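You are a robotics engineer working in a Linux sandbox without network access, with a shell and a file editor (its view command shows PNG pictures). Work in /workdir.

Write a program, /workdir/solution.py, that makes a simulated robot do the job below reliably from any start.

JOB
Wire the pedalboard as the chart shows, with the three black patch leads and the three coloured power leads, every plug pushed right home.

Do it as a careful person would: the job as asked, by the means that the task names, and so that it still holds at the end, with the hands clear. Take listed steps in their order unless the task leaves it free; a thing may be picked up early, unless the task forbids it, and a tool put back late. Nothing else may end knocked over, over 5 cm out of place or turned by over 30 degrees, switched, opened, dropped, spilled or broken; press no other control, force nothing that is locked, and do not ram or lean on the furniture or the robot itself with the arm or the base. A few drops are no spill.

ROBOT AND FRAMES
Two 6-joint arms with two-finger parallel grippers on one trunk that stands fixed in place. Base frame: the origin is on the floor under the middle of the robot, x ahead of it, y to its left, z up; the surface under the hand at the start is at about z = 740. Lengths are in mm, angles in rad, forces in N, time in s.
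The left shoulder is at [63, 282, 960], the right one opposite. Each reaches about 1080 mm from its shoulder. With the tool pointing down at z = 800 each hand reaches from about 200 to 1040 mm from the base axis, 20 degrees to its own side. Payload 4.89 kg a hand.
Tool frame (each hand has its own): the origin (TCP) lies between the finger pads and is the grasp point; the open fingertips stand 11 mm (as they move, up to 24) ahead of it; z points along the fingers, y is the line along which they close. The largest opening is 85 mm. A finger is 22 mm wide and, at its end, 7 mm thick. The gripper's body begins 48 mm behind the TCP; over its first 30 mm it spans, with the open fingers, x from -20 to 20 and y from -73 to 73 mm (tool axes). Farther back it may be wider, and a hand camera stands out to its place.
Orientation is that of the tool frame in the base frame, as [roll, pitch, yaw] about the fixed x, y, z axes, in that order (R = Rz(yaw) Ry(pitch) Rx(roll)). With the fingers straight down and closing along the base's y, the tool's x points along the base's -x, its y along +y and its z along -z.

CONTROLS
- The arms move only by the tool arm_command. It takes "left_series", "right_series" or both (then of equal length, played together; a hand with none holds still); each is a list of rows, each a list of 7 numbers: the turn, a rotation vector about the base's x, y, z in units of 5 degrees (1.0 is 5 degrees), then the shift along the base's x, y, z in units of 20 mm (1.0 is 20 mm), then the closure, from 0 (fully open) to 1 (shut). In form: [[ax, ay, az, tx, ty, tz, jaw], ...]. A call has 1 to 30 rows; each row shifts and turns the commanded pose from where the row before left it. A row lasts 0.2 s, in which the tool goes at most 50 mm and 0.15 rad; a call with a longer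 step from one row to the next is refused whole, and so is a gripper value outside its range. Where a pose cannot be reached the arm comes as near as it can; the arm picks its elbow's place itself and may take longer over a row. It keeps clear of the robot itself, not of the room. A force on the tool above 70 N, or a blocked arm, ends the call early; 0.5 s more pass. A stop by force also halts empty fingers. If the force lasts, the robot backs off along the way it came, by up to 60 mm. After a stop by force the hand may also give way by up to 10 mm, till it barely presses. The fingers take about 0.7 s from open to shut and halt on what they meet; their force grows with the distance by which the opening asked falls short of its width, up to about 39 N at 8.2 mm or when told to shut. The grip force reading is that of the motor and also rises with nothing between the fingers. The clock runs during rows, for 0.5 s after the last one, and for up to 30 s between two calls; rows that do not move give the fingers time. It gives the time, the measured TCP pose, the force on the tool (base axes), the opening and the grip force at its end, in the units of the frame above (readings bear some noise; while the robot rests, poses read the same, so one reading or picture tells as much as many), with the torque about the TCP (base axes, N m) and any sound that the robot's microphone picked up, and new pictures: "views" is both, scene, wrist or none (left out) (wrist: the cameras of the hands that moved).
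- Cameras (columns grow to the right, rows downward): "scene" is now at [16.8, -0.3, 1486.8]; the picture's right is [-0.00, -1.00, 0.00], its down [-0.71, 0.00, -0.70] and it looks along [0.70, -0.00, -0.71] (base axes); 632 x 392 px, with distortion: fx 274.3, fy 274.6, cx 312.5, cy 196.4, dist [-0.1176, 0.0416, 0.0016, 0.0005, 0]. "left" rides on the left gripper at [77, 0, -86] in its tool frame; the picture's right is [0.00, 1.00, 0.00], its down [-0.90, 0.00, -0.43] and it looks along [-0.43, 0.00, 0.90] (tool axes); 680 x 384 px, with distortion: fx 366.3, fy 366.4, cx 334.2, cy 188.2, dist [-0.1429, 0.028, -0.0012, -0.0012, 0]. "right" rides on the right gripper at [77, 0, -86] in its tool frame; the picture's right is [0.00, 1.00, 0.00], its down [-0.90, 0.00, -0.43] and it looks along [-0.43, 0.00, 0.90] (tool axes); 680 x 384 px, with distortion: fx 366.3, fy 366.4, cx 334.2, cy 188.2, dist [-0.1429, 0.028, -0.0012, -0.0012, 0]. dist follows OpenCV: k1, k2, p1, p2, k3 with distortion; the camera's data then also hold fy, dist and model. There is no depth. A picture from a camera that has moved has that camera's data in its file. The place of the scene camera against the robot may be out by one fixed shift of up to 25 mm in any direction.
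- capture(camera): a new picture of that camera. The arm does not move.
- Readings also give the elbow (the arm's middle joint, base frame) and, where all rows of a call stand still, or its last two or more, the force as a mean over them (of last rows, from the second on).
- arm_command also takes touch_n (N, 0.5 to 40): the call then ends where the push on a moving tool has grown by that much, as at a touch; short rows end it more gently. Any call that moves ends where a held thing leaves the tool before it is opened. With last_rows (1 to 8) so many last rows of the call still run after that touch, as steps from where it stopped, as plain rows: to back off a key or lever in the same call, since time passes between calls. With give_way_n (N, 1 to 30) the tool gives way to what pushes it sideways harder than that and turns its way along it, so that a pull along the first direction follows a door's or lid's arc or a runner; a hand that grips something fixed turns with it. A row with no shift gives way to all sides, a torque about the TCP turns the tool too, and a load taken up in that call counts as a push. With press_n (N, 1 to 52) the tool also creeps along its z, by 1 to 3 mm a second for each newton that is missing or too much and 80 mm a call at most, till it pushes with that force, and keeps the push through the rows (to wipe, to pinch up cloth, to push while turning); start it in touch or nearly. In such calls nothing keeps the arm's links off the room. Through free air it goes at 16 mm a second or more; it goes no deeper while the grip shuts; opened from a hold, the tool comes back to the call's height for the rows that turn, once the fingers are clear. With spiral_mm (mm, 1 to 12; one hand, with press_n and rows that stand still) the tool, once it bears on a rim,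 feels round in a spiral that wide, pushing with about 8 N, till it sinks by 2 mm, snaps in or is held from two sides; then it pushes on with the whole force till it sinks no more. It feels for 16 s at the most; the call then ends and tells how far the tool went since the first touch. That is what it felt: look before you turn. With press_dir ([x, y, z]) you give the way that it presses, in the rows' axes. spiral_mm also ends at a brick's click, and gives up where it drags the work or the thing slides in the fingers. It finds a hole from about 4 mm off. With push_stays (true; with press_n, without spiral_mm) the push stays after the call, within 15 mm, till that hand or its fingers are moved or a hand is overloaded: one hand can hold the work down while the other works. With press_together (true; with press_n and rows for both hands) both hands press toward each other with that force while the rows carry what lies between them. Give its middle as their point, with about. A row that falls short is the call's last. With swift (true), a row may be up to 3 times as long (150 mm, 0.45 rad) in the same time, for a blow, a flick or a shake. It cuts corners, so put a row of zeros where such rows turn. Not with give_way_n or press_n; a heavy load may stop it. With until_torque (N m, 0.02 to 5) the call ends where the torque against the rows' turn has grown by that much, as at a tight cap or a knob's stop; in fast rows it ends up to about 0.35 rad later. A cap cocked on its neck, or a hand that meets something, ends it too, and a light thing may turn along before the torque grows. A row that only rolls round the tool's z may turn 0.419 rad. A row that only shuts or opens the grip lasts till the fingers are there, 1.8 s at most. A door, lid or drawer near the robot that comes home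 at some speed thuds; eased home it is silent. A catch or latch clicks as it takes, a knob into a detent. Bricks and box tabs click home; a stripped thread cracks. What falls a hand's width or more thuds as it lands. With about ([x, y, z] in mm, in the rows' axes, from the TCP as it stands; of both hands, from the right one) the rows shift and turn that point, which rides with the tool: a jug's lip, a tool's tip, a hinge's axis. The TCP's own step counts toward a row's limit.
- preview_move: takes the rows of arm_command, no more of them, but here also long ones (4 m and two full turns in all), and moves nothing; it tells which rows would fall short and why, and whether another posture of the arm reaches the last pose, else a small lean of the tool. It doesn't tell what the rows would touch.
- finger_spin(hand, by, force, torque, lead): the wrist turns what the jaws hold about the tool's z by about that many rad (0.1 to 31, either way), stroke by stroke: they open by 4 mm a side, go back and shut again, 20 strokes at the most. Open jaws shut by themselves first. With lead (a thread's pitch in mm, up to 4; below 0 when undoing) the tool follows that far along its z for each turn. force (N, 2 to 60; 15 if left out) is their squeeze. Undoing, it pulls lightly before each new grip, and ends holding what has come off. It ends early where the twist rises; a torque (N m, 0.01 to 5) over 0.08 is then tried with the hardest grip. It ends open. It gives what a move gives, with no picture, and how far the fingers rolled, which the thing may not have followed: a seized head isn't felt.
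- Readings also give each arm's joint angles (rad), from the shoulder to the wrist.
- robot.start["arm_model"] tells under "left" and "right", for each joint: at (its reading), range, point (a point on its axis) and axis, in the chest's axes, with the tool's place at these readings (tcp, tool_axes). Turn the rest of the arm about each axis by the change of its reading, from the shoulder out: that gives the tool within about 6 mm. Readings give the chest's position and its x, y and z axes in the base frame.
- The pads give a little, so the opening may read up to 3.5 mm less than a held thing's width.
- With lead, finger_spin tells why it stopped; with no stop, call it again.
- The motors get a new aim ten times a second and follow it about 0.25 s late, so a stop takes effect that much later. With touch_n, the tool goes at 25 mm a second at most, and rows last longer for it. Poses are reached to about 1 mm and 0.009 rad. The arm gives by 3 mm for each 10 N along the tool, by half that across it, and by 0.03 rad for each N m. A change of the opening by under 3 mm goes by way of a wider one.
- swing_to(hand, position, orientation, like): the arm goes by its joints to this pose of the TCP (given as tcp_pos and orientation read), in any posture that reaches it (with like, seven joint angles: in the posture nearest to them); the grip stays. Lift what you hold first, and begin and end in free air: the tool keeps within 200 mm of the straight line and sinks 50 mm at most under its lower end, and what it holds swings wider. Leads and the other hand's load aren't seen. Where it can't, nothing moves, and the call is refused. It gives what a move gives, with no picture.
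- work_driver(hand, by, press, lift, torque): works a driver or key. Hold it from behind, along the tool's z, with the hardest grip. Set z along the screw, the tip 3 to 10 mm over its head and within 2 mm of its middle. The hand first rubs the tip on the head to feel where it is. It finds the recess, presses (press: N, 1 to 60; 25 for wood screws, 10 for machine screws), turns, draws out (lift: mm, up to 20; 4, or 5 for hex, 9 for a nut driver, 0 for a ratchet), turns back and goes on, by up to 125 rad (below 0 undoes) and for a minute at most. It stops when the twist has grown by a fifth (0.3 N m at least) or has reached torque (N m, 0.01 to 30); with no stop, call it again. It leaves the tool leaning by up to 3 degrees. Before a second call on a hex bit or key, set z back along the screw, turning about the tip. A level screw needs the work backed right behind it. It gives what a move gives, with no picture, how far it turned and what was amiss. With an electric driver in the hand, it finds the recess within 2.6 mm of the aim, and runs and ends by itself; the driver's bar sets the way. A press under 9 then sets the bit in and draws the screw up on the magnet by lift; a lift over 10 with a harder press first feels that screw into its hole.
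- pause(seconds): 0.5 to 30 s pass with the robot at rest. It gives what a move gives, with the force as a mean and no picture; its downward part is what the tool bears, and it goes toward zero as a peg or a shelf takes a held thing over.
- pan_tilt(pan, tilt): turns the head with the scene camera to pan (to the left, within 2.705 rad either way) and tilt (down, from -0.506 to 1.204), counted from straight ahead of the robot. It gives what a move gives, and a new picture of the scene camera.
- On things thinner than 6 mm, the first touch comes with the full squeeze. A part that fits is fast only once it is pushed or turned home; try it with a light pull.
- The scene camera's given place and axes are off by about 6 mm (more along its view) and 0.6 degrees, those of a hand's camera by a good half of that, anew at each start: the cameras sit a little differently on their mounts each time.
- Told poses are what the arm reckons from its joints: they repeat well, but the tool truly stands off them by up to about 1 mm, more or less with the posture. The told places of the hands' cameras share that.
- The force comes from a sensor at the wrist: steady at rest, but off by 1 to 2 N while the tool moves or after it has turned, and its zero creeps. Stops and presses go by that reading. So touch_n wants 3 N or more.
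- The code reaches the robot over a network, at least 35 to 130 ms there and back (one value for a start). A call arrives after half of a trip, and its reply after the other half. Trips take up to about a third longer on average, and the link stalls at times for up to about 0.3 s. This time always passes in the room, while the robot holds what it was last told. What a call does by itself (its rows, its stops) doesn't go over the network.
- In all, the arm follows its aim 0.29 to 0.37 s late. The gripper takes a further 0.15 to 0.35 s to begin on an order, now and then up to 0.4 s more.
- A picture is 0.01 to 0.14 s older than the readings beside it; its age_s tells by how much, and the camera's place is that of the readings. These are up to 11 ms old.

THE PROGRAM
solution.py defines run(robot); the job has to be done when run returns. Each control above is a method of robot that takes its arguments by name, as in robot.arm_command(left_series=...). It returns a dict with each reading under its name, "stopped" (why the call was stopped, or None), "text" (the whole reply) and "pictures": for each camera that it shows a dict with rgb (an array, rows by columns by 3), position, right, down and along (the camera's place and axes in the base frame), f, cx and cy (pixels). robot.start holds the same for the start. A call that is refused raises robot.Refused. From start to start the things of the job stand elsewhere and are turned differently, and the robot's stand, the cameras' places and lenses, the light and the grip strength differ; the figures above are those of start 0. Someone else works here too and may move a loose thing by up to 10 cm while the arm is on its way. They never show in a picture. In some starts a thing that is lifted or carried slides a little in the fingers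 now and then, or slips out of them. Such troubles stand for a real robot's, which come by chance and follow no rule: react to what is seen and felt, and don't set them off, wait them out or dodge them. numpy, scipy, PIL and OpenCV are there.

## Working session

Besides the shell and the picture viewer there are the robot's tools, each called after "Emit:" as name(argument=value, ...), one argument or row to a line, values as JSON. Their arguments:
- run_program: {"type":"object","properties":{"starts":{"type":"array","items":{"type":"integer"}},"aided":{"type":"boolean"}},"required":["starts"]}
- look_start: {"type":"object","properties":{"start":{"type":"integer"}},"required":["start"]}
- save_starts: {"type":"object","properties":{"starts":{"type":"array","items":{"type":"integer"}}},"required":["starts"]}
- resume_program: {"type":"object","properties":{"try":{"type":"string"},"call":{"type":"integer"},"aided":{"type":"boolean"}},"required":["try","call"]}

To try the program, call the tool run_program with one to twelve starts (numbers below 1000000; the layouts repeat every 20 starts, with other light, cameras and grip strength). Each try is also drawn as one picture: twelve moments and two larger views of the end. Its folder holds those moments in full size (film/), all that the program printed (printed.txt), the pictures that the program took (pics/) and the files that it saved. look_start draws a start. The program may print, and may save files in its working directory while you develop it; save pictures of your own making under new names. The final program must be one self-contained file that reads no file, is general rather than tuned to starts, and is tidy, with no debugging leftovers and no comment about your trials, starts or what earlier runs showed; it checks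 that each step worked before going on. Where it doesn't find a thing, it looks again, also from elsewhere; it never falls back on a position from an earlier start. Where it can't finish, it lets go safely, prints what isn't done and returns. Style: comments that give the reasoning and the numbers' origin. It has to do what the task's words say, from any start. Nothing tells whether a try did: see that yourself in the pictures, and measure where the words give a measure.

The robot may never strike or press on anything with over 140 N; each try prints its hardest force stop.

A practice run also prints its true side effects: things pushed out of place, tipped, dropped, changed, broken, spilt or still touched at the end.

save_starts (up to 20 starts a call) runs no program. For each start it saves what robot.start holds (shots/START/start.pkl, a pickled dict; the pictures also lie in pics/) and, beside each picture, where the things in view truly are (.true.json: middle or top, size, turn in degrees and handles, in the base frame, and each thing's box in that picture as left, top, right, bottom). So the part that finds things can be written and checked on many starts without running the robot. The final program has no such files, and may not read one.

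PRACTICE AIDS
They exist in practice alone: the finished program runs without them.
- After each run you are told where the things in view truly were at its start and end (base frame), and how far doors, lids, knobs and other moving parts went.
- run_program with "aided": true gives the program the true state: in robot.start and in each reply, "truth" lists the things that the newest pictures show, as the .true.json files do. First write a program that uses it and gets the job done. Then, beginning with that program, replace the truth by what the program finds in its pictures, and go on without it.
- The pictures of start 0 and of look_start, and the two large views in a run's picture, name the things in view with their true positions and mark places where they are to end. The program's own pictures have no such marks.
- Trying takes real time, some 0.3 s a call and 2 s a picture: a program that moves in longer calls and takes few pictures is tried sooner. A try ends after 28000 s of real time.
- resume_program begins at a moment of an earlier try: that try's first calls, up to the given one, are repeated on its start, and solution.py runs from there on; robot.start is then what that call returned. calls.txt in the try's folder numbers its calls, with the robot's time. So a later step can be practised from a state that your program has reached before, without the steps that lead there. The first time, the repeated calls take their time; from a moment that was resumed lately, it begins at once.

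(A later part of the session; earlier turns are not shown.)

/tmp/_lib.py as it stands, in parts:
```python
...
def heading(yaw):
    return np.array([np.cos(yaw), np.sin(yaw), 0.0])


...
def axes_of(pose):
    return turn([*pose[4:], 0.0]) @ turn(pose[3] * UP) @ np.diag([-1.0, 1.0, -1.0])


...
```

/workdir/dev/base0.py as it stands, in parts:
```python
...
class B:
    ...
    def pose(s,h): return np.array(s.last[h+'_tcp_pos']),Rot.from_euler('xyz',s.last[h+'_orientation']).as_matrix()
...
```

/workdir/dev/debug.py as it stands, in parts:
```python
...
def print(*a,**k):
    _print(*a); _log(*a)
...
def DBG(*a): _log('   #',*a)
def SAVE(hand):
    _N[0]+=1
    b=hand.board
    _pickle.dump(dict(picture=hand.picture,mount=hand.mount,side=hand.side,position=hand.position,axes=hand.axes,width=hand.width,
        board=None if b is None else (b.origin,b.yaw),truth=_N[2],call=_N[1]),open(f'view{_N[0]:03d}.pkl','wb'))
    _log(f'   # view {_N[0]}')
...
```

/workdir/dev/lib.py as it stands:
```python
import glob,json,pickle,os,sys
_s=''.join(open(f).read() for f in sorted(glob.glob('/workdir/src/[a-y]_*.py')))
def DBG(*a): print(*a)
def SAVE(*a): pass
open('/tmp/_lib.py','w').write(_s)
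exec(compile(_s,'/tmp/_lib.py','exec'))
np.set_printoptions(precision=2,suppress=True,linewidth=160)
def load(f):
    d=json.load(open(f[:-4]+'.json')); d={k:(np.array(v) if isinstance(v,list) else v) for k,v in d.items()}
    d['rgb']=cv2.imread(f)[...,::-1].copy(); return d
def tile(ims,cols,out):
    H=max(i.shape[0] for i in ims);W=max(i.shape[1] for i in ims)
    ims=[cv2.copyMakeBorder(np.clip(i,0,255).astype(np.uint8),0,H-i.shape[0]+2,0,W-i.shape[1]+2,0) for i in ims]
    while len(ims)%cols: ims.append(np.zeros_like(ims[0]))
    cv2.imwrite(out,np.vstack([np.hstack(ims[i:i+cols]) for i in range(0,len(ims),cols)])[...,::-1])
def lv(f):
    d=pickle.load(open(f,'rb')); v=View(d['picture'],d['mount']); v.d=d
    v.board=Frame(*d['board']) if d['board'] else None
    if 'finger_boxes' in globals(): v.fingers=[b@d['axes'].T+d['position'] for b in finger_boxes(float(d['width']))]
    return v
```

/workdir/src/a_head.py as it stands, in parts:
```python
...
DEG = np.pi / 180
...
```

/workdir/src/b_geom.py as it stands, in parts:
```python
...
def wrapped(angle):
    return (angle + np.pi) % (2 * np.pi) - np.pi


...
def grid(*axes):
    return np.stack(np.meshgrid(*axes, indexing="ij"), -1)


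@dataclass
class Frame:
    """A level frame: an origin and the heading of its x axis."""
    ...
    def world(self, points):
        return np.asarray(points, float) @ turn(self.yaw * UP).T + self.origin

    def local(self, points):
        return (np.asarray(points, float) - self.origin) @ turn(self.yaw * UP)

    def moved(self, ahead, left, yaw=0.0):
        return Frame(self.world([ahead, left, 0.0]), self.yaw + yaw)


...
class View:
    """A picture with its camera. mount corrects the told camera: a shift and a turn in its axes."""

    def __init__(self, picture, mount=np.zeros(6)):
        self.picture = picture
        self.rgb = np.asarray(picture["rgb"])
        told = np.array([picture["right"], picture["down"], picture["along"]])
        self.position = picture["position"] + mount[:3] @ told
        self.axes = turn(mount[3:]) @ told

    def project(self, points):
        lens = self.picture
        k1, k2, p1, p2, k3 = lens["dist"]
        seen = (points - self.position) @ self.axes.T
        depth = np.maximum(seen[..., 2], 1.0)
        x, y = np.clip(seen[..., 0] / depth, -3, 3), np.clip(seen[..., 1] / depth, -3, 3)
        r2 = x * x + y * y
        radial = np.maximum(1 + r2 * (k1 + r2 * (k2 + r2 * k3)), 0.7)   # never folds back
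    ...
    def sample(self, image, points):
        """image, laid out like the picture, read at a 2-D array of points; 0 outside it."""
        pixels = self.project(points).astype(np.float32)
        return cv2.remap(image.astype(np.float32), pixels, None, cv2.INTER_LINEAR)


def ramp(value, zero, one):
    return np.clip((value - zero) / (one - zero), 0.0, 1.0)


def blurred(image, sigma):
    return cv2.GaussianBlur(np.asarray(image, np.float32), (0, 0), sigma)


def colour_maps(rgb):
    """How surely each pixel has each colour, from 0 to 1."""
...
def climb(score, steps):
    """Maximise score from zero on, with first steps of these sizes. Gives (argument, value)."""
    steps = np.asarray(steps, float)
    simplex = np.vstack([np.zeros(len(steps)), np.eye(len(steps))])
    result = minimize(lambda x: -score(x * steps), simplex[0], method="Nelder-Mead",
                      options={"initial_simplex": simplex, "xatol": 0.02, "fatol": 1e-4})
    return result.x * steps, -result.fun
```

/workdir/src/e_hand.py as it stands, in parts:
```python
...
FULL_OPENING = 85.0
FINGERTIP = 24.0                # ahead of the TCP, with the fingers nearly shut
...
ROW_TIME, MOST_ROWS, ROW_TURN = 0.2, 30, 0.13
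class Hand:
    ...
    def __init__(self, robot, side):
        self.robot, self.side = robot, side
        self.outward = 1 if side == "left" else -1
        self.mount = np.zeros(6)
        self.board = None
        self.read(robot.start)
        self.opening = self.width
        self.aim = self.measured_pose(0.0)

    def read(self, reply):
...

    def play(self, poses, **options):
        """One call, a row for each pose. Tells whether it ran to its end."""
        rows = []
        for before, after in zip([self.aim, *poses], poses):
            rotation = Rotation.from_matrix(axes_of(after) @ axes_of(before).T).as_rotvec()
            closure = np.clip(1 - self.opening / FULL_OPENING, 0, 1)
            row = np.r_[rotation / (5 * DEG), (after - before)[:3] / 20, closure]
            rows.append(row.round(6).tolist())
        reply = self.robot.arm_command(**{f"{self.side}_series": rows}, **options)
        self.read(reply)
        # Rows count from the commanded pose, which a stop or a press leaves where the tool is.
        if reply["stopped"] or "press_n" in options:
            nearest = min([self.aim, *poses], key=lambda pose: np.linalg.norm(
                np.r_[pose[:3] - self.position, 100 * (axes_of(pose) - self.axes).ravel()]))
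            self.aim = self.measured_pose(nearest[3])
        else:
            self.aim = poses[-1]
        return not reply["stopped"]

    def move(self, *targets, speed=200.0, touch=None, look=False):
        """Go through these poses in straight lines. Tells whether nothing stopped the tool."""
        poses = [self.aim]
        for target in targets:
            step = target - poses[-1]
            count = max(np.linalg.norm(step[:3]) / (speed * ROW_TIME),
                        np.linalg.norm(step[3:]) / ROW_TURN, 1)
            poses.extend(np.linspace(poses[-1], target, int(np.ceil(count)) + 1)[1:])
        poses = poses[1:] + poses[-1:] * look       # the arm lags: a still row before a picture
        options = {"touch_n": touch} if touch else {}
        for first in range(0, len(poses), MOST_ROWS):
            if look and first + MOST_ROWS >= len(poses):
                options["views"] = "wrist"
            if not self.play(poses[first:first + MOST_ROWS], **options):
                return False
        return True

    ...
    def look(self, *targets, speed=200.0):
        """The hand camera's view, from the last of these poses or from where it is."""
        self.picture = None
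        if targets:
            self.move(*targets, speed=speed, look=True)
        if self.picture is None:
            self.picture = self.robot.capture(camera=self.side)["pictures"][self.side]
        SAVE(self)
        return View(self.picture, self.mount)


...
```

View /workdir/v/a.png

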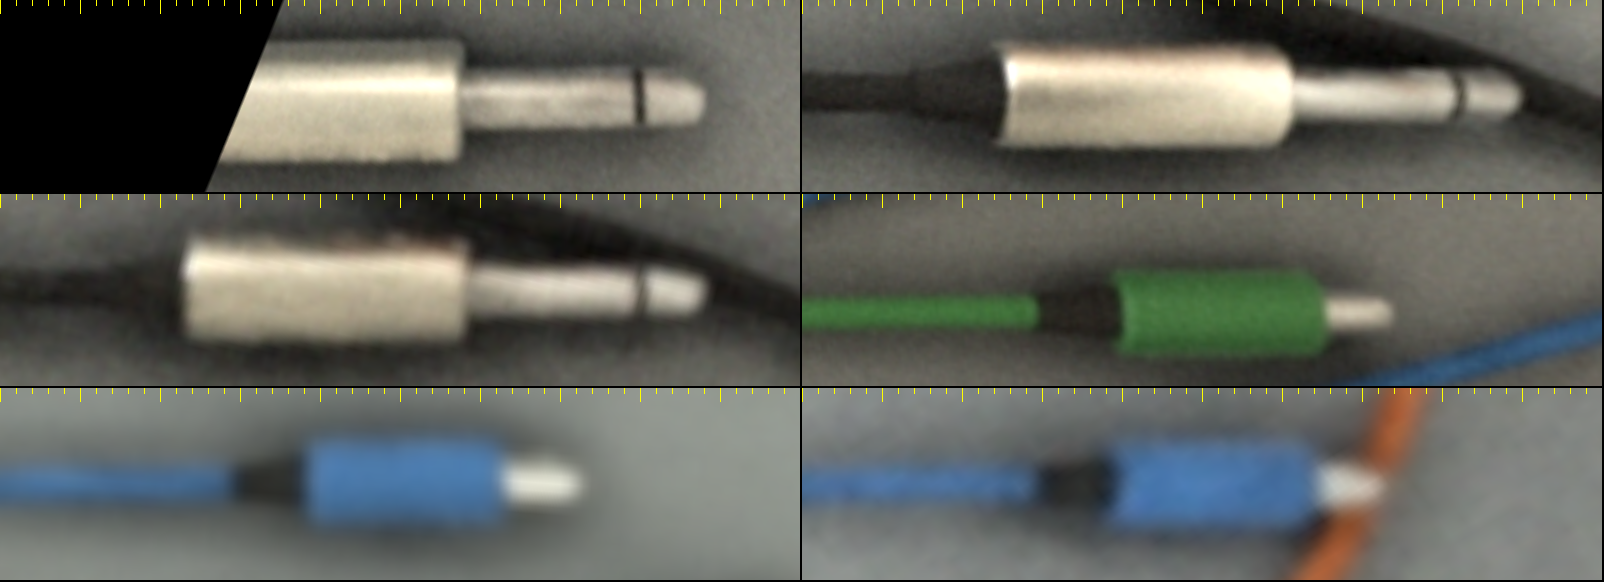

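```bash
cd /workdir; cat >> src/a_head.py <<'EOF'


@dataclass(frozen=True)
class Kind:
    """A kind of lead. Its plugs are a metal pin, a body and a black sleeve, in that order."""
    colour: str
    cable: float                # length from sleeve to sleeve
    pin: float = 10.0
    body: float = 24.0
    radius: float = 5.0


SLEEVE = 10.0
PATCH = Kind("black", 230, pin=30.0, body=34.0, radius=6.5)
GREEN, BLUE, ORANGE = Kind("green", 270), Kind("blue", 390), Kind("orange", 510)
EOF
python3 - <<'EOF'
s=open('src/b_geom.py').read()
s=s.replace('''    """A picture with its camera. mount corrects the told camera: a shift and a turn in its axes."""

    def __init__(self, picture, mount=np.zeros(6)):
        self.picture = picture
''','''    """A picture with its camera.

    mount corrects the told camera by a shift and a turn in its own axes; fingers lists the
    corners of boxes round the hand's parts that are in the picture.
    """

    def __init__(self, picture, mount=np.zeros(6), fingers=()):
        self.picture, self.fingers = picture, list(fingers)
''')
s=s.replace('''cv2.INTER_LINEAR)

''','''cv2.INTER_LINEAR)

    def unhidden(self, boxes):
        """1 in the pixels that show neither the fingers nor any of these boxes, else 0."""
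        mask = np.ones(self.rgb.shape[:2], np.uint8)
        for corners in self.fingers + boxes:
            cv2.fillConvexPoly(mask, cv2.convexHull(self.project(corners).astype(np.int32)), 0)
        return mask

''',1)
s=s.replace('''@dataclass
class Frame''','''def box(xs, ys, zs):
    return grid(xs, ys, zs).reshape(-1, 3).astype(float)


@dataclass
class Frame''')
open('src/b_geom.py','w').write(s)
s=open('src/e_hand.py').read()
s=s.replace('''        return View(self.picture, self.mount)
''','''        fingers = [part @ self.axes.T + self.position for part in finger_boxes(self.width)]
        return View(self.picture, self.mount, fingers)


def finger_boxes(width):
    """Boxes in the tool frame round each finger and its links, with 2 mm to spare."""
    tip = FINGERTIP - 13 * (width / FULL_OPENING) ** 2       # the tips draw back as they open
    inner = width / 2 - 2
    parts = [box([-13, 13], [inner, inner + 13], [tip - 30, tip + 2]),
             box([-16, 16], [inner, inner + 30], [tip - 60, tip - 27]),
             box([-21, 21], [inner, inner + 50], [tip - 70, tip - 40])]
    return parts + [part * [1, -1, 1] for part in parts]
''')
open('src/e_hand.py','w').write(s)
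EOF
cat > src/d_table.py <<'EOF'


# ---------------------------------------------------------------- finding the leads

MAP_HEIGHT = 5.0        # maps are drawn at about the height of a lying plug's axis
TRACE_STEP = 4.0


@dataclass
class Plug:
    """A plug on the table. Its frame is at the body's front end, with x along the pin."""
    kind: Kind
    frame: Frame
    score: float

    def tail(self):
        return self.frame.world([-self.kind.body - SLEEVE, 0.0, 0.0])


def plug_parts(kind):
    """Points on a plug's body, pin and sleeve, beside the body, and beside the pin."""
    def area(start, end, inner, outer):
        half = box(np.arange(start + 0.5, end), np.arange(inner + 0.5, outer), [0])
        return np.vstack([half, half * [1, -1, 1]])

    rear, radius = -kind.body, kind.radius
    beside_body = [area(rear, 0, radius, radius + 3), area(0, 3, 3.5, radius),
                   area(rear - 3, rear, 0, radius)]
    return {"body": area(rear, 0, 0, radius), "pin": area(2, kind.pin - 1, 0, 2),
            "sleeve": area(rear - SLEEVE + 1, rear, 0, 2), "beside body": np.vstack(beside_body),
            "beside pin": area(2, kind.pin - 1, 4, 6)}


class TableMap:
    """What lies on the table within an area, at 1 mm a cell, from views of one hand camera.

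    Each cell's colour is taken as a ratio to the bare table round it, so that neither the light
    nor the camera's colour cast matters.
    """

    def __init__(self, views, corners, table_z, hiding):
        self.origin = np.r_[np.floor(corners.min(0)[:2]), table_z + MAP_HEIGHT]
        far = corners.max(0)
        self.points = grid(np.arange(self.origin[0], far[0]), np.arange(self.origin[1], far[1]),
                           self.origin[2:])[:, :, 0]
        total, weights = np.zeros(self.points.shape), np.zeros(self.points.shape[:2])
        for view in views:
            shown = view.sample(view.unhidden(hiding), self.points) > 0.999
            if shown[::4, ::4].any():
                rgb = view.sample(view.rgb, self.points) + 1
                nearness = 100 / np.linalg.norm(self.points - view.position, axis=2)
                margin = cv2.distanceTransform(shown.astype(np.uint8), cv2.DIST_L2, 3)
                weight = nearness ** 12 * ramp(margin, 0, 20) ** 3
                total += weight[..., None] * rgb / self.ground(rgb, shown)
                weights += weight
        self.seen = weights > 0
        self.ratio = np.ones(self.points.shape, np.float32)
        self.ratio[self.seen] = total[self.seen] / weights[self.seen, None]
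        self.ratio = blurred(self.ratio, 0.6)
        self.cables = colour_maps(self.ratio)
        self.brightness = self.ratio.mean(2)
        coloured = np.max(list(self.cables.values()), axis=0)
        self.cables["black"] = ramp(self.ratio.max(2), 0.72, 0.45)
        self.metal = ramp(self.ratio.min(2), 0.9, 1.25) * (1 - coloured)
        bright = ramp(self.brightness, 1.15, 1.35)
        self.taken = np.max([coloured, self.cables["black"], bright], axis=0)

    @staticmethod
    def ground(rgb, shown):
        """The median colour over 76 mm, which is the table's wherever only leads lie."""
        small, known = np.minimum(rgb[::4, ::4], 255).astype(np.uint8), shown[::4, ::4]
        spread = blurred(small * known[..., None], 10) / (blurred(known, 10)[..., None] + 1e-9)
        small[~known] = spread[~known]
        return cv2.resize(blurred(cv2.medianBlur(small, 19), 1), shown.shape[::-1]) + 0.5

    def at(self, layer, points):
        cells = np.moveaxis((points - self.origin)[..., :2], -1, 0)
        return ndimage.map_coordinates(layer, cells, output=float, order=1)

    def plugs(self, kind):
        """The plugs of this kind that lie on the table, surest first."""
        body = self.metal if kind is PATCH else self.cables[kind.colour]
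        parts = plug_parts(kind)

        def signs(frame):
            def mean(layer, part):
                return self.at(layer, frame.world(parts[part])).mean()

            pin = mean(self.brightness, "pin") - mean(self.brightness, "beside pin")
            return np.array([mean(body, "body") - mean(body, "beside body"),
                             mean(self.cables["black"], "sleeve"), np.tanh(2 * pin)])

        def score(frame):
            return signs(frame) @ [1.0, 0.15, 0.15]

        # Only a plug's body is thick enough to keep its colour through this blur.
        thick = blurred(body, kind.radius / 2)
        spots = (thick > 0.6) & (thick == ndimage.maximum_filter(thick, 9))
        found = []
        for spot in self.points[spots][np.argsort(-thick[spots])][:40]:
            guess = max((Frame(spot, yaw).moved(ahead, 0) for yaw in np.arange(0, 360, 20) * DEG
                         for ahead in np.arange(5, kind.body - 4, 6)), key=score)
            if score(guess) < 0.4:
                continue
            change, best = climb(lambda x: score(guess.moved(*x)), [2, 1, 5 * DEG])
            frame = guess.moved(*change)
            DBG2(kind.colour, frame.origin, round(frame.yaw / DEG), signs(frame).round(2).tolist())
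            if (signs(frame) > [0.35, 0.25, 0.1]).all() and best > 0.62:
                found.append(Plug(kind, Frame(frame.origin, wrapped(frame.yaw)), best))
        plugs = []
        for plug in sorted(found, key=lambda plug: -plug.score):
            middle = plug.frame.world([-kind.body / 2, 0, 0])
            offsets = [other.frame.local(middle) + [kind.body / 2, 0, 0] for other in plugs]
            if all(abs(x) > 0.8 * kind.body or abs(y) > 1.3 * kind.radius for x, y, _ in offsets):
                plugs.append(plug)
        return plugs

    def trace(self, start, yaw, colour, length):
        """The smooth line of that length that best follows a cable from start on (beam search).

        Bends cost, so the line goes straight through crossings and short hidden stretches.
        """
        layer = blurred(self.cables[colour], 1.2)
        bends = np.array([-0.5, -0.32, -0.18, -0.07, 0.0, 0.07, 0.18, 0.32, 0.5])
        lines, yaws, scores = start[None, None], np.array([yaw]), np.zeros(1)
        for _ in range(round(length / TRACE_STEP)):
            parent = np.repeat(np.arange(len(yaws)), len(bends))
            bend = np.tile(bends, len(yaws))
            yaws = yaws[parent] + bend
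            ends = lines[parent, -1] + TRACE_STEP * np.c_[np.cos(yaws), np.sin(yaws), 0 * yaws]
            scores = scores[parent] + self.at(layer, ends) - 3 * bend ** 2
            if lines.shape[1] > 3:          # no stretch of cable counts twice
                gaps = np.linalg.norm(lines[parent, :-3] - ends[:, None], axis=2)
                scores -= 0.7 * (gaps.min(1) < 3)
            order = np.argsort(-scores)
            states = np.c_[ends[:, :2] / 1.5, yaws / 0.15].round()[order]
            keep = order[np.sort(np.unique(states, axis=0, return_index=True)[1])[:300]]
            lines = np.concatenate([lines[parent[keep]], ends[keep, None]], axis=1)
            yaws, scores = yaws[keep], scores[keep]
        return lines[0]
EOF
sed -i 's/^def SAVE(\*a): pass/def SAVE(*a): pass\ndef DBG2(*a): pass/' dev/lib.py; sed -i 's/^def SAVE(hand):/def DBG2(*a): pass\ndef SAVE(hand):/' dev/debug.py
cat >> dev/lib.py <<'EOF'
def show(m,plugs=(),lines=(),sc=1.):
    im=(m.ratio*110*(.5+.5*m.seen[...,None])).clip(0,255).astype(np.uint8)
    im=cv2.resize(im,None,fx=sc,fy=sc,interpolation=cv2.INTER_AREA if sc<1 else cv2.INTER_CUBIC)
    px=lambda P:((((P-m.origin)[...,1::-1]+.5)*sc-.5)*16).round().astype(np.int32)
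    for p in plugs:
        k=p.kind; r=k.radius+1
        cv2.polylines(im,[px(p.frame.world([[k.pin,0,0],[0,r,0],[-k.body,r,0],[-k.body,-r,0],[0,-r,0]]))],True,(255,0,255),1,cv2.LINE_AA,4)
    for l in lines: cv2.polylines(im,[px(l)],False,(255,255,0),1,cv2.LINE_AA,4)
    return im[::-1,::-1].copy()
EOF
cat > dev/t5.py <<'EOF'
from lib import *
import lib,time
lib.DBG2=lambda c,o,y,s: print(c[:3],s,end=';')
ims=[]
for s in (3,7,12,16,8,13):
    for sg,ks,kinds in ((1,(7,8,9),[PATCH]),(-1,(16,17,18),[GREEN,BLUE,ORANGE])):
        vs=[lv(f'runs/007_start{s}/view{k:03d}.pkl') for k in ks]; b=vs[0].board
        t=time.time()
        m=TableMap(vs,b.origin+box([-280,380],[sg*140,sg*700],[0]),b.origin[2],[b.world(box([-4,124],[-235,235],[0,24])),b.world(box([0,116],[-224,222],[24,79]))])
        pl=[p for k in kinds for p in m.plugs(k)]; t1=time.time()
        ls=[m.trace(p.tail(),p.frame.yaw+np.pi,p.kind.colour,p.kind.cable) for p in pl]
        print('\n',s,len(pl),round(t1-t,1),round(time.time()-t1,1),[min((q.frame.local(l[-1])+[q.kind.body+10,0,0] for q in pl),key=np.linalg.norm)[:2].round().astype(int).tolist() for l in ls])
        ims.append(show(m,pl,ls,.8))
tile(ims,4,'v/a.png')
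EOF
python3 dev/t5.py
```

```text
bla [0.91, 0.87, 0.95];bla [0.92, 0.88, 0.95];bla [0.91, 0.9, 0.94];bla [0.9, 0.88, 0.91];bla [0.84, 0.96, 0.93];bla [0.83, 0.97, 0.95];bla [0.46, 0.0, 0.86];bla [0.46, 0.0, 0.87];
 3 6 2.1 2.9 [[4, -1], [-1, -1], [4, 0], [-1, 0], [0, 2], [0, 0]]
gre [0.71, 0.92, 0.85];gre [0.65, 0.98, 0.88];blu [0.78, 0.81, 0.87];blu [0.85, 0.85, 0.89];blu [0.39, 0.95, 0.13];blu [0.39, 0.43, 0.11];blu [0.39, 0.43, 0.11];blu [0.44, 0.83, -0.07];blu [0.44, 0.83, -0.07];blu [0.43, 0.86, -0.09];blu [0.43, 0.86, -0.09];ora [0.59, 0.81, 0.62];ora [0.61, 0.8, 0.65];ora [0.52, 0.0, 0.05];ora [0.56, 0.83, 0.04];ora [0.56, 0.82, 0.09];ora [0.49, 0.0, 0.11];ora [0.47, 0.0, 0.23];ora [0.47, 0.0, 0.12];ora [0.46, 0.0, 0.14];ora [0.45, 0.0, -0.0];ora [0.45, 0.0, -0.02];ora [0.46, 0.0, 0.03];ora [0.45, 0.0, -0.01];ora [0.45, 0.0, 0.01];ora [0.45, 0.0, 0.02];ora [0.44, 0.0, -0.01];ora [0.44, 0.0, 0.05];ora [0.44, 0.0, 0.02];ora [0.45, 0.0, 0.09];ora [0.45, 0.0, 0.03];ora [0.45, 0.0, -0.05];ora [0.44, 0.0, 0.02];ora [0.45, 0.0, 0.09];ora [0.44, 0.0, -0.02];ora [0.45, 0.0, 0.06];ora [0.44, 0.0, -0.02];ora [0.45, 0.0, -0.03];ora [0.44, 0.0, -0.05];ora [0.48, 0.0, 0.13];
 3 6 1.7 8.3 [[-2, 0], [-2, 0], [-3, 0], [-3, 0], [1, -1], [0, -1]]
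bla [0.41, 0.0, 0.48];bla [0.47, 0.0, 0.19];bla [0.92, 0.74, 0.95];bla [0.86, 0.89, 0.35];bla [0.91, 0.91, 0.92];bla [0.9, 0.88, 0.91];bla [0.87, 0.93, 0.8];bla [0.89, 0.85, 0.92];bla [0.87, 0.93, 0.8];bla [0.36, 0.86, 0.63];bla [0.42, 0.63, 0.07];bla [0.6, 0.36, 0.4];
 7 6 1.7 3.1 [[3, 1], [-25, 0], [3, 1], [-8, 0], [-5, 0], [-4, -1]]
gre [0.73, 0.92, 0.87];gre [0.68, 0.91, 0.85];blu [0.81, 0.9, 0.89];blu [0.81, 0.87, 0.84];blu [0.45, 0.88, -0.05];blu [0.43, 0.91, -0.1];ora [0.62, 0.73, 0.77];ora [0.66, 0.74, 0.68];ora [0.54, 0.0, 0.3];ora [0.54, 0.0, 0.29];ora [0.58, 0.0, 0.01];ora [0.57, 0.79, 0.24];ora [0.56, 0.88, 0.11];ora [0.49, 0.0, 0.41];ora [0.51, 0.0, 0.43];ora [0.5, 0.0, 0.21];ora [0.49, 0.02, 0.23];ora [0.51, 0.0, 0.44];ora [0.49, 0.0, 0.26];ora [0.49, 0.07, 0.21];ora [0.49, 0.0, 0.26];ora [0.47, 0.0, 0.45];ora [0.45, 0.0, -0.02];ora [0.44, 0.0, 0.81];ora [0.47, 0.0, 0.05];ora [0.45, 0.0, -0.02];ora [0.45, 0.0, 0.02];ora [0.46, 0.0, -0.03];ora [0.47, 0.0, 0.23];ora [0.44, 0.0, 0.79];ora [0.43, 0.0, -0.15];ora [0.43, 0.0, -0.05];
 7 8 1.9 9.5 [[-2, 0], [-2, 0], [-3, 0], [-4, 0], [-1, 0], [-1, 0], [-402, -313], [-504, 92]]
bla [0.92, 0.89, 0.92];bla [0.93, 0.87, 0.9];bla [0.92, 0.85, 0.95];bla [0.91, 0.87, 0.92];bla [0.87, 0.98, 0.84];bla [0.88, 0.96, 0.89];bla [0.88, 0.96, 0.89];bla [0.56, 0.0, 0.78];
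 12 6 1.0 2.1 [[5, 1], [2, 0], [5, -1], [-1, 0], [-1, 2], [0, 1]]
gre [0.71, 0.9, 0.9];gre [0.67, 0.92, 0.88];blu [0.85, 0.92, 0.9];blu [0.85, 0.89, 0.83];blu [0.53, 0.0, 0.02];blu [0.53, 0.0, 0.02];blu [0.42, 0.89, -0.14];blu [0.42, 0.89, -0.14];blu [0.41, 0.93, -0.17];ora [0.58, 0.8, 0.69];ora [0.63, 0.81, 0.62];ora [0.44, 0.32, 0.46];ora [0.54, 0.0, 0.0];ora [0.59, 0.89, 0.09];ora [0.57, 0.0, 0.18];ora [0.48, 0.0, 0.25];ora [0.48, 0.0, 0.22];ora [0.5, 0.0, 0.26];ora [0.54, 0.91, 0.04];ora [0.5, 0.0, 0.07];ora [0.48, 0.0, -0.04];ora [0.49, 0.0, 0.26];ora [0.46, 0.0, -0.14];ora [0.45, 0.0, -0.09];ora [0.46, 0.0, -0.03];ora [0.44, 0.0, -0.03];ora [0.43, 0.0, -0.08];ora [0.44, 0.0, -0.06];ora [0.44, 0.0, -0.15];ora [0.43, 0.0, -0.06];ora [0.43, 0.0, 0.04];ora [0.43, 0.0, -0.02];ora [0.43, 0.0, 0.03];ora [0.43, 0.0, -0.02];ora [0.44, 0.0, -0.09];ora [0.44, 0.0, -0.14];ora [0.43, 0.0, -0.02];ora [0.44, 0.0, -0.12];ora [0.42, 0.0, 0.01];ora [0.44, 0.0, 0.07];ora [0.43, 0.0, -0.08];ora [0.42, 0.0, 0.03];
 12 6 1.7 5.2 [[-1, 0], [-1, 0], [-4, 0], [-5, 0], [-3, 1], [-2, 0]]
bla [0.92, 0.91, 0.9];bla [0.93, 0.91, 0.9];bla [0.93, 0.91, 0.9];bla [0.91, 0.88, 0.95];bla [0.9, 0.88, 0.91];bla [0.9, 0.88, 0.91];bla [0.87, 0.89, 0.9];bla [0.79, 0.91, 0.96];bla [0.49, 0.0, 0.41];
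 16 6 1.3 2.2 [[-3, -1], [-3, -1], [4, 6], [-2, -2], [6, -5], [-2, 1]]
gre [0.72, 0.93, 0.88];gre [0.72, 0.93, 0.88];gre [0.68, 0.96, 0.87];gre [0.68, 0.96, 0.87];blu [0.74, 0.82, 0.92];blu [0.84, 0.87, 0.94];blu [0.84, 0.87, 0.94];blu [0.5, 0.85, 0.31];blu [0.5, 0.85, 0.31];blu [0.45, 0.87, 0.19];blu [0.38, 0.0, 0.25];ora [0.68, 0.89, 0.8];ora [0.69, 0.9, 0.74];ora [0.69, 0.9, 0.74];ora [0.44, 0.39, 0.45];ora [0.45, 0.0, 0.67];ora [0.54, 0.11, 0.0];ora [0.49, 0.22, 0.19];ora [0.5, 0.0, 0.28];ora [0.5, 0.0, 0.3];ora [0.48, 0.0, 0.2];ora [0.6, 0.04, -0.09];ora [0.49, 0.0, 0.2];ora [0.53, 0.0, 0.13];ora [0.54, 0.92, 0.09];ora [0.53, 0.91, 0.07];ora [0.54, 0.92, 0.09];ora [0.45, 0.0, 0.19];ora [0.45, 0.0, 0.12];ora [0.44, 0.0, 0.05];ora [0.45, 0.0, 0.07];ora [0.43, 0.0, 0.02];ora [0.44, 0.0, 0.1];ora [0.44, 0.0, -0.05];ora [0.43, 0.0, 0.08];ora [0.44, 0.0, 0.04];ora [0.43, 0.0, 0.08];ora [0.43, 0.0, 0.05];ora [0.43, 0.0, 0.05];ora [0.43, 0.0, 0.05];ora [0.43, 0.0, 0.05];ora [0.42, 0.0, 0.07];ora [0.42, 0.0, 0.06];
 16 7 1.8 6.2 [[-1, 0], [0, 0], [-4, 0], [-3, 0], [200, 56], [-2, 0], [-3, 0]]
bla [0.92, 0.86, 0.96];bla [0.91, 0.94, 0.9];bla [0.9, 0.7, 0.92];bla [0.88, 0.9, 0.88];bla [0.87, 0.9, 0.89];bla [0.82, 0.85, 0.93];bla [0.82, 0.85, 0.93];bla [0.45, 0.44, 0.9];
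 8 7 1.2 2.4 [[0, 1], [0, 1], [-4, 0], [0, 2], [0, -54], [-1, 5], [106, -3]]
gre [0.69, 0.82, 0.86];gre [0.68, 0.92, 0.8];gre [0.68, 0.91, 0.81];blu [0.84, 0.83, 0.81];blu [0.87, 0.85, 0.81];ora [0.48, 0.58, 0.59];ora [0.52, 0.71, 0.61];ora [0.41, 0.0, 0.78];ora [0.43, 0.37, 0.52];ora [0.6, 0.0, 0.19];ora [0.6, 0.0, 0.26];ora [0.57, 0.0, 0.18];ora [0.58, 0.0, 0.05];ora [0.56, 0.0, 0.09];ora [0.57, 0.0, 0.26];ora [0.56, 0.0, 0.12];ora [0.54, 0.0, 0.18];ora [0.54, 0.0, 0.13];ora [0.63, 0.72, 0.2];ora [0.55, 0.0, 0.21];ora [0.54, 0.0, 0.12];ora [0.54, 0.0, 0.17];ora [0.54, 0.0, 0.2];ora [0.6, 0.84, 0.02];ora [0.6, 0.84, 0.02];ora [0.5, 0.0, 0.26];ora [0.5, 0.0, 0.22];ora [0.5, 0.0, 0.08];ora [0.5, 0.01, 0.09];ora [0.5, 0.02, -0.03];ora [0.5, 0.0, 0.16];ora [0.49, 0.0, -0.05];ora [0.49, 0.0, 0.16];ora [0.46, 0.0, -0.03];ora [0.46, 0.0, -0.12];
 8 7 1.2 6.9 [[-2, 0], [-2, 1], [-3, 0], [-3, 0], [-444, -254], [-2, -2], [-1, 3]]
bla [0.86, 0.91, 0.96];bla [0.87, 0.97, 0.96];bla [0.73, 0.28, 0.07];bla [0.83, 0.98, 0.93];bla [0.8, 0.91, 0.95];bla [0.71, 0.35, 0.04];bla [0.83, 0.98, 0.93];bla [0.8, 0.91, 0.95];bla [0.87, 0.97, 0.96];
 13 4 1.3 1.5 [[1, -1], [1, -1], [3, -1], [1, 1]]
gre [0.72, 1.0, 0.84];gre [0.73, 0.99, 0.85];gre [0.73, 0.99, 0.85];blu [0.85, 0.95, 0.86];blu [0.85, 0.96, 0.93];blu [0.41, 0.0, 0.04];blu [0.4, 0.96, 0.03];blu [0.4, 0.96, -0.08];ora [0.7, 0.95, 0.8];ora [0.69, 0.95, 0.86];ora [0.46, 0.0, 0.44];ora [0.51, 0.0, 0.02];ora [0.48, 0.0, 0.09];ora [0.46, 0.0, 0.12];ora [0.51, 0.03, -0.05];ora [0.46, 0.0, 0.12];ora [0.46, 0.0, 0.17];ora [0.46, 0.0, 0.22];ora [0.44, 0.0, 0.12];ora [0.5, 0.98, 0.23];ora [0.46, 0.0, 0.21];ora [0.44, 0.0, 0.22];ora [0.45, 0.0, 0.25];ora [0.45, 0.0, 0.26];ora [0.44, 0.0, 0.29];ora [0.45, 0.0, 0.26];ora [0.45, 0.0, 0.15];ora [0.44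, 0.0, 0.1];ora [0.43, 0.0, 0.13];ora [0.44, 0.0, 0.14];ora [0.43, 0.0, 0.12];ora [0.43, 0.0, 0.12];ora [0.46, 0.0, 0.19];ora [0.42, 0.0, 0.12];ora [0.43, 0.0, 0.12];ora [0.44, 0.03, 0.16];ora [0.41, 0.0, 0.14];ora [0.43, 0.0, 0.12];ora [0.42, 0.0, 0.1];
 13 7 2.1 6.5 [[-3, 0], [-2, 0], [-4, 0], [-3, -1], [-4, 0], [-4, 0], [-460, 223]]
```

View /workdir/v/a.png

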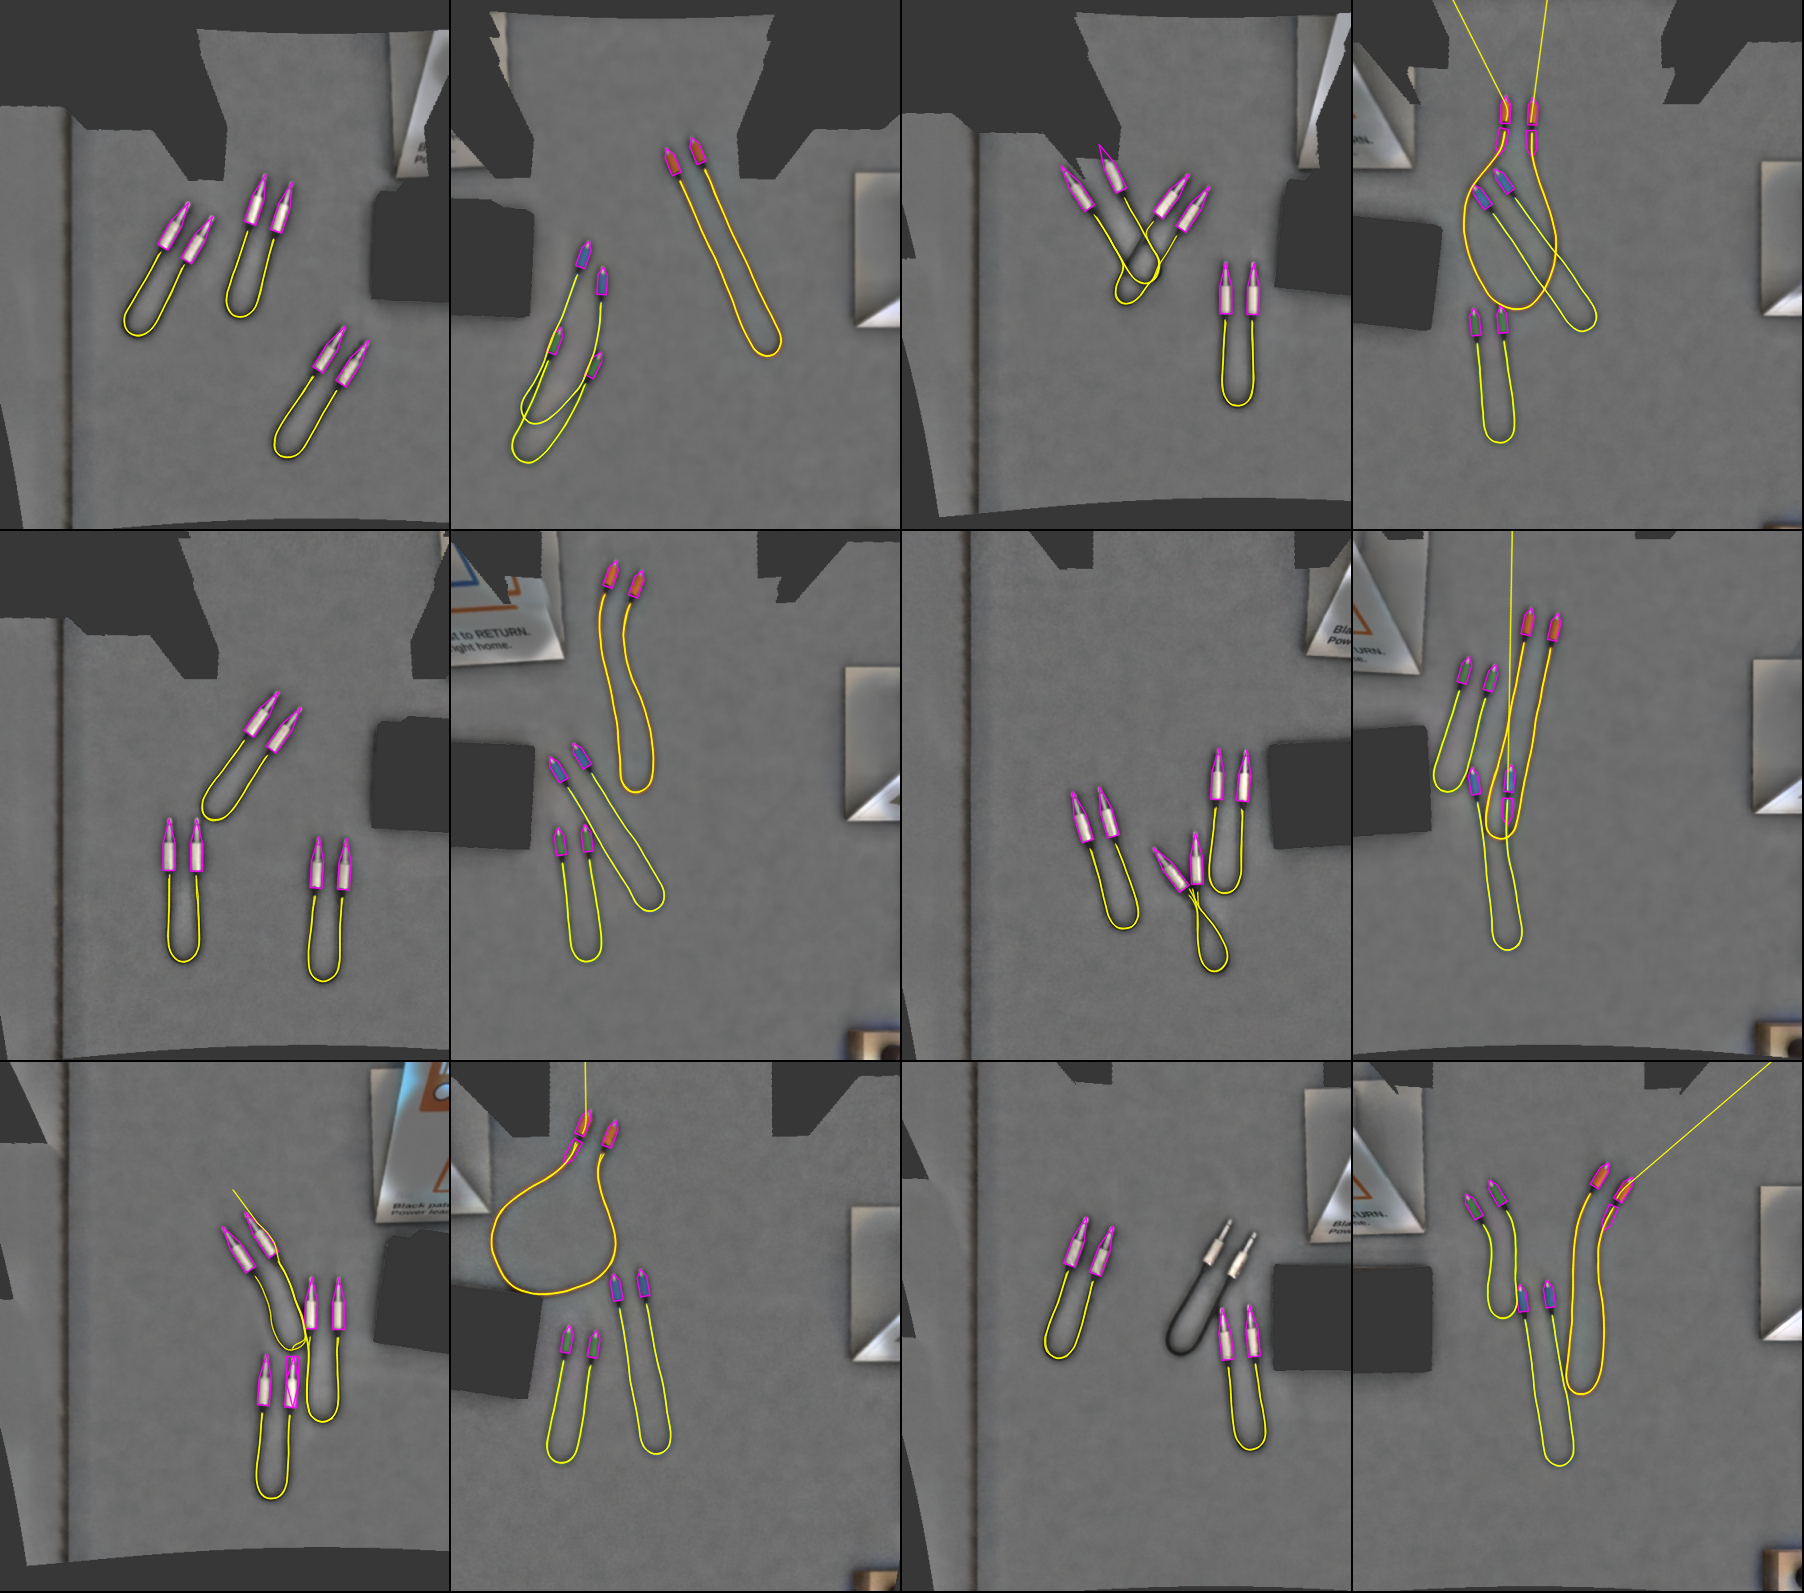

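```bash
cd /workdir; sed -i 's/Kind("green", 270), Kind("blue", 390), Kind("orange", 510)/Kind("green", 274), Kind("blue", 394), Kind("orange", 514)/' src/a_head.py
python3 - <<'EOF'
s=open('src/d_table.py').read()
s=s.replace('''    return {"body": area(rear, 0, 0, radius), "pin"''','''    return {"body": area(rear, 0, 2, radius), "pin"''')
s=s.replace('''"""Points on a plug's body, pin and sleeve, beside the body, and beside the pin."""''','''"""Points on and beside a plug's parts; of the body, those that a cable wouldn't cover."""''')
s=s.replace('''        body = self.metal if kind is PATCH else self.cables[kind.colour]
''','''        body = self.metal if kind is PATCH else self.cables[kind.colour]
''')
s=s.replace('''        self.cables = colour_maps(self.ratio)
        self.brightness = self.ratio.mean(2)
''','''        # Blur smears colour wide; half of the strongest chroma nearby marks the true outline.
        chroma = np.ptp(self.ratio, axis=2)
        self.cables = {}
        for colour, sure in colour_maps(self.ratio).items():
            strongest = ndimage.maximum_filter(blurred(sure * chroma, 0.8), 11)
            self.cables[colour] = ramp(sure * chroma / np.maximum(strongest, 0.2), 0.2, 0.8)
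        self.brightness = self.ratio.mean(2)
''')
old=s[s.index("        for spot in self.points[spots]"):s.index("        plugs = []")]
new='''        for spot in self.points[spots][np.argsort(-thick[spots])][:40]:
            yaw = max(np.arange(0, 180, 15) * DEG,
                      key=lambda yaw: signs(Frame(spot, yaw).moved(kind.body / 2, 0))[0])
            for way in (yaw, yaw - np.pi):
                guess = max((Frame(spot, way + swing * DEG).moved(ahead, 0) for swing in (-10, 0, 10)
                             for ahead in np.arange(4, kind.body, 4)), key=score)
                if score(guess) < 0.4:
                    continue
                change, best = climb(lambda x: score(guess.moved(*x)), [2, 1, 5 * DEG])
                frame = guess.moved(*change)
                DBG2(kind.colour, frame.origin, round(frame.yaw / DEG), signs(frame).round(2).tolist())
                if (signs(frame) > [0.35, 0.3, 0.15]).all() and best > 0.65:
                    found.append(Plug(kind, frame, best))
'''
s=s.replace(old,new)
s=s.replace('''        for view in views:
            shown''','''        self.bulky = np.zeros(weights.shape, bool)
        for view in views:
            shown''')
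s=s.replace('''                total += weight[..., None] * rgb / self.ground(rgb, shown)
                weights += weight
''','''                ground = self.ground(rgb, shown)
                total += weight[..., None] * rgb / ground
                weights += weight
                # White card is over twice as bright as the table, whose sheen varies by a third.
                table = np.median(ground[shown], axis=0)
                self.bulky |= shown & (blurred((rgb / table).min(2) > 1.65, 9) > 0.75)
''')
s=s.replace('''    def plugs(self, kind):''','''    def wall(self, board):
        """Points along the foot of a wall to the left of the board; none where there is none.

        It shows as the one shadow line that runs straight through the whole map.
        """
        shade = blurred(self.brightness, 2)
        best, foot = 0.1, np.zeros((0, 3))
        for yaw in np.arange(-24, 24.1, 0.75) * DEG:
            lines = board.moved(0, 0, yaw).world(
                grid(np.arange(-400, 500, 10), np.arange(380, 850, 2), [0])[:, :, 0])
            inside = lines - 25 * heading(board.yaw + yaw + np.pi / 2)
            darker = np.clip(self.at(shade, inside) - self.at(shade, lines), 0, 0.3)
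            darker *= self.at(self.seen.astype(float), lines) > 0.99
            strength = np.sort(darker, axis=0)[-35]     # what holds over 350 mm: no lead does
            if strength.max() > best:
                best, foot = strength.max(), lines[:, strength.argmax()]
        return foot

    def plugs(self, kind):''')
open('src/d_table.py','w').write(s)

s=open('src/e_hand.py').read()
s=s.replace('''        self.read(robot.start)
''','''        model = robot.start["arm_model"][side]
        joints, across = np.array(model["point"]), np.array(model["axis"][1])
        self.shoulder = joints[0] + robot.start["chest position"]
        self.arm_length = sum(np.linalg.norm(np.cross(joints[k + 1] - joints[k], across))
                              for k in (2, 3))
        self.wrist_links = np.linalg.norm(np.diff([*joints[4:], model["tcp"]], axis=0), axis=1)
        self.most_roll = model["range"][6][1] - 0.06
        self.read(robot.start)
''')
s=s.replace('''    def play(self''','''    def wrist(self, pose):
        """Where the forearm ends for this pose, and the heading of the arm's upright plane."""
        aside, ahead, down = self.wrist_links
        fingers = axes_of(pose)[:, 2]
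        last = pose[:3] - down * fingers
        out = (last - self.shoulder)[:2]
        skew = np.arcsin(min(1.0, aside / np.linalg.norm(out)))
        azimuth = np.arctan2(out[1], out[0]) + self.outward * skew
        across = heading(azimuth + np.pi / 2)
        link = np.cross(fingers, across)
        return last - ahead * link / np.linalg.norm(link) + self.outward * aside * across, azimuth

    def reaches(self, pose):
        wrist, azimuth = self.wrist(pose)
        return (np.linalg.norm(wrist - self.shoulder) < self.arm_length - 20
                and abs(pose[3] - azimuth) < self.most_roll)

    def play(self''')
old=s[s.index("    def move(self"):s.index("        options = {\"touch_n\"")]
new='''    def move(self, *targets, speed=200.0, touch=None, look=False):
        """Go through these poses in straight lines, at one speed (mm/s) or one for each line.

        Tells whether nothing stopped the tool.
        """
        poses = [self.aim]
        for target, pace in zip(targets, np.broadcast_to(speed, len(targets))):
            step = target - poses[-1]
            count = max(np.linalg.norm(step[:3]) / (pace * ROW_TIME),
                        np.linalg.norm(step[3:]) / ROW_TURN, 1)
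            poses.extend(np.linspace(poses[-1], target, int(np.ceil(count)) + 1)[1:])
        poses = poses[1:] + poses[-1:] * look       # the arm lags: a still row before a picture
'''
s=s.replace(old,new)
open('src/e_hand.py','w').write(s)
EOF
cat > dev/t5.py <<'EOF'
from lib import *
import lib,time
L=[]
lib.DBG2=lambda c,o,y,s: L.append((np.dot(s,[1,.15,.15]).round(2),c[:3],s))
for s in (3,7,12,16,8,13):
    for sg,ks,kinds in ((1,(7,8,9),[PATCH]),(-1,(16,17,18),[GREEN,BLUE,ORANGE])):
        vs=[lv(f'runs/007_start{s}/view{k:03d}.pkl') for k in ks]; b=vs[0].board
        t=time.time(); L.clear()
        m=TableMap(vs,b.origin+box([-280,380],[sg*140,sg*780],[0]),b.origin[2],[b.world(box([-4,124],[-235,235],[0,24])),b.world(box([0,116],[-224,222],[24,79]))])
        pl=[p for k in kinds for p in m.plugs(k)]; t1=time.time(); w=m.wall(b)
        lo=min(p.score for p in pl)
        lab,n=ndimage.label(m.bulky)
        print(s,len(pl),round(t1-t,1),np.array([p.score for p in pl]),max([l for l in L if l[0]<lo-.02],default=None), w[[20,70],:2].ravel().round() if len(w) else None, [b.local(m.points[lab==i+1]).mean(0)[:2].round().tolist() for i in range(n)])
EOF
python3 dev/t5.py
```

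```text
3 6 1.9 [1.18 1.16 1.16 1.13 1.06 1.06] (np.float64(0.78), 'bla', [0.84, 0.0, -0.41]) [ 615.  640. 1115.  637.] [[272.0, 169.0]]
3 6 2.6 [0.88 0.83 1.01 1.01 0.96 0.94] (np.float64(0.71), 'blu', [0.77, 0.0, -0.43]) None [[27.0, -691.0]]
7 6 2.4 [1.16 1.15 1.12 1.11 1.08 1.  ] (np.float64(0.79), 'bla', [0.85, 0.0, -0.39]) [ 601.  636. 1101.  632.] [[289.0, 191.0]]
7 6 1.5 [0.79 0.75 1.04 1.04 0.97 0.94] (np.float64(0.71), 'blu', [0.79, 0.0, -0.56]) None [[87.0, -694.0], [125.0, -727.0], [263.0, -121.0]]
12 6 1.3 [1.18 1.17 1.16 1.14 1.11 1.1 ] (np.float64(0.79), 'bla', [0.87, 0.0, -0.53]) [ 577.  591. 1077.  582.] []
12 6 2.2 [0.79 0.79 1.04 1.03 0.96 0.94] (np.float64(0.7), 'blu', [0.78, 0.0, -0.56]) None [[77.0, -675.0], [120.0, -719.0], [278.0, -214.0], [309.0, -153.0], [341.0, -126.0]]
16 6 1.8 [1.18 1.17 1.14 1.13 1.08 0.95] (np.float64(0.82), 'bla', [0.84, 0.02, -0.16]) [466. 594. 966. 585.] [[292.0, 134.0]]
16 6 2.1 [0.83 0.8  1.04 1.   0.99 0.99] (np.float64(0.69), 'blu', [0.72, 0.0, -0.18]) None [[13.0, -689.0]]
8 6 1.5 [1.18 1.16 1.11 1.1  1.08 1.  ] (np.float64(0.8), 'bla', [0.82, 0.0, -0.13]) [434. 640. 934. 634.] [[264.0, 217.0]]
8 6 1.4 [0.78 0.77 1.01 1.   0.93 0.9 ] (np.float64(0.68), 'blu', [0.76, 0.0, -0.55]) None [[133.0, -672.0], [190.0, -715.0]]
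13 6 1.5 [1.12 1.09 1.08 1.06 1.06 1.  ] (np.float64(0.72), 'bla', [0.71, 0.0, 0.06]) [361. 643. 861. 634.] [[209.0, 148.0]]
13 6 1.2 [0.84 0.82 1.03 1.01 1.01 1.01] (np.float64(0.67), 'ora', [0.73, 0.0, -0.41]) None [[54.0, -697.0], [244.0, -155.0]]
```

```bash
cd /workdir; cat > dev/t6.py <<'EOF'
from lib import *
ims=[]
for s in (3,7,12,16,8,13):
    for sg,ks in ((1,(8,9)),(-1,(17,18))):
      for k in ks:
        v=lv(f'runs/007_start{s}/view{k:03d}.pkl'); b=v.board
        P=b.origin+grid(np.arange(-200,400,3.),np.arange(min(sg*100,sg*780),max(sg*100,sg*780),3.),[0])[:,:,0]
        shown=v.sample(v.unhidden([b.world(box([-4,124],[-235,235],[0,24])),b.world(box([0,116],[-224,222],[24,79]))]),P)>.999
        r=v.sample(blurred(v.rgb,2),P)[...,0]; r=r/np.median(r[shown])*shown
        im=np.dstack([r*100]*3); im[r>1.15]=(0,0,255); im[r>1.25]=(0,255,0); im[r>1.35]=(255,255,0); im[r>1.5]=(255,0,0)
        ims.append(im[::-1,::-1])
tile(ims,8,'v/a.png')
EOF
python3 dev/t6.py
```

```text
(no output)
```

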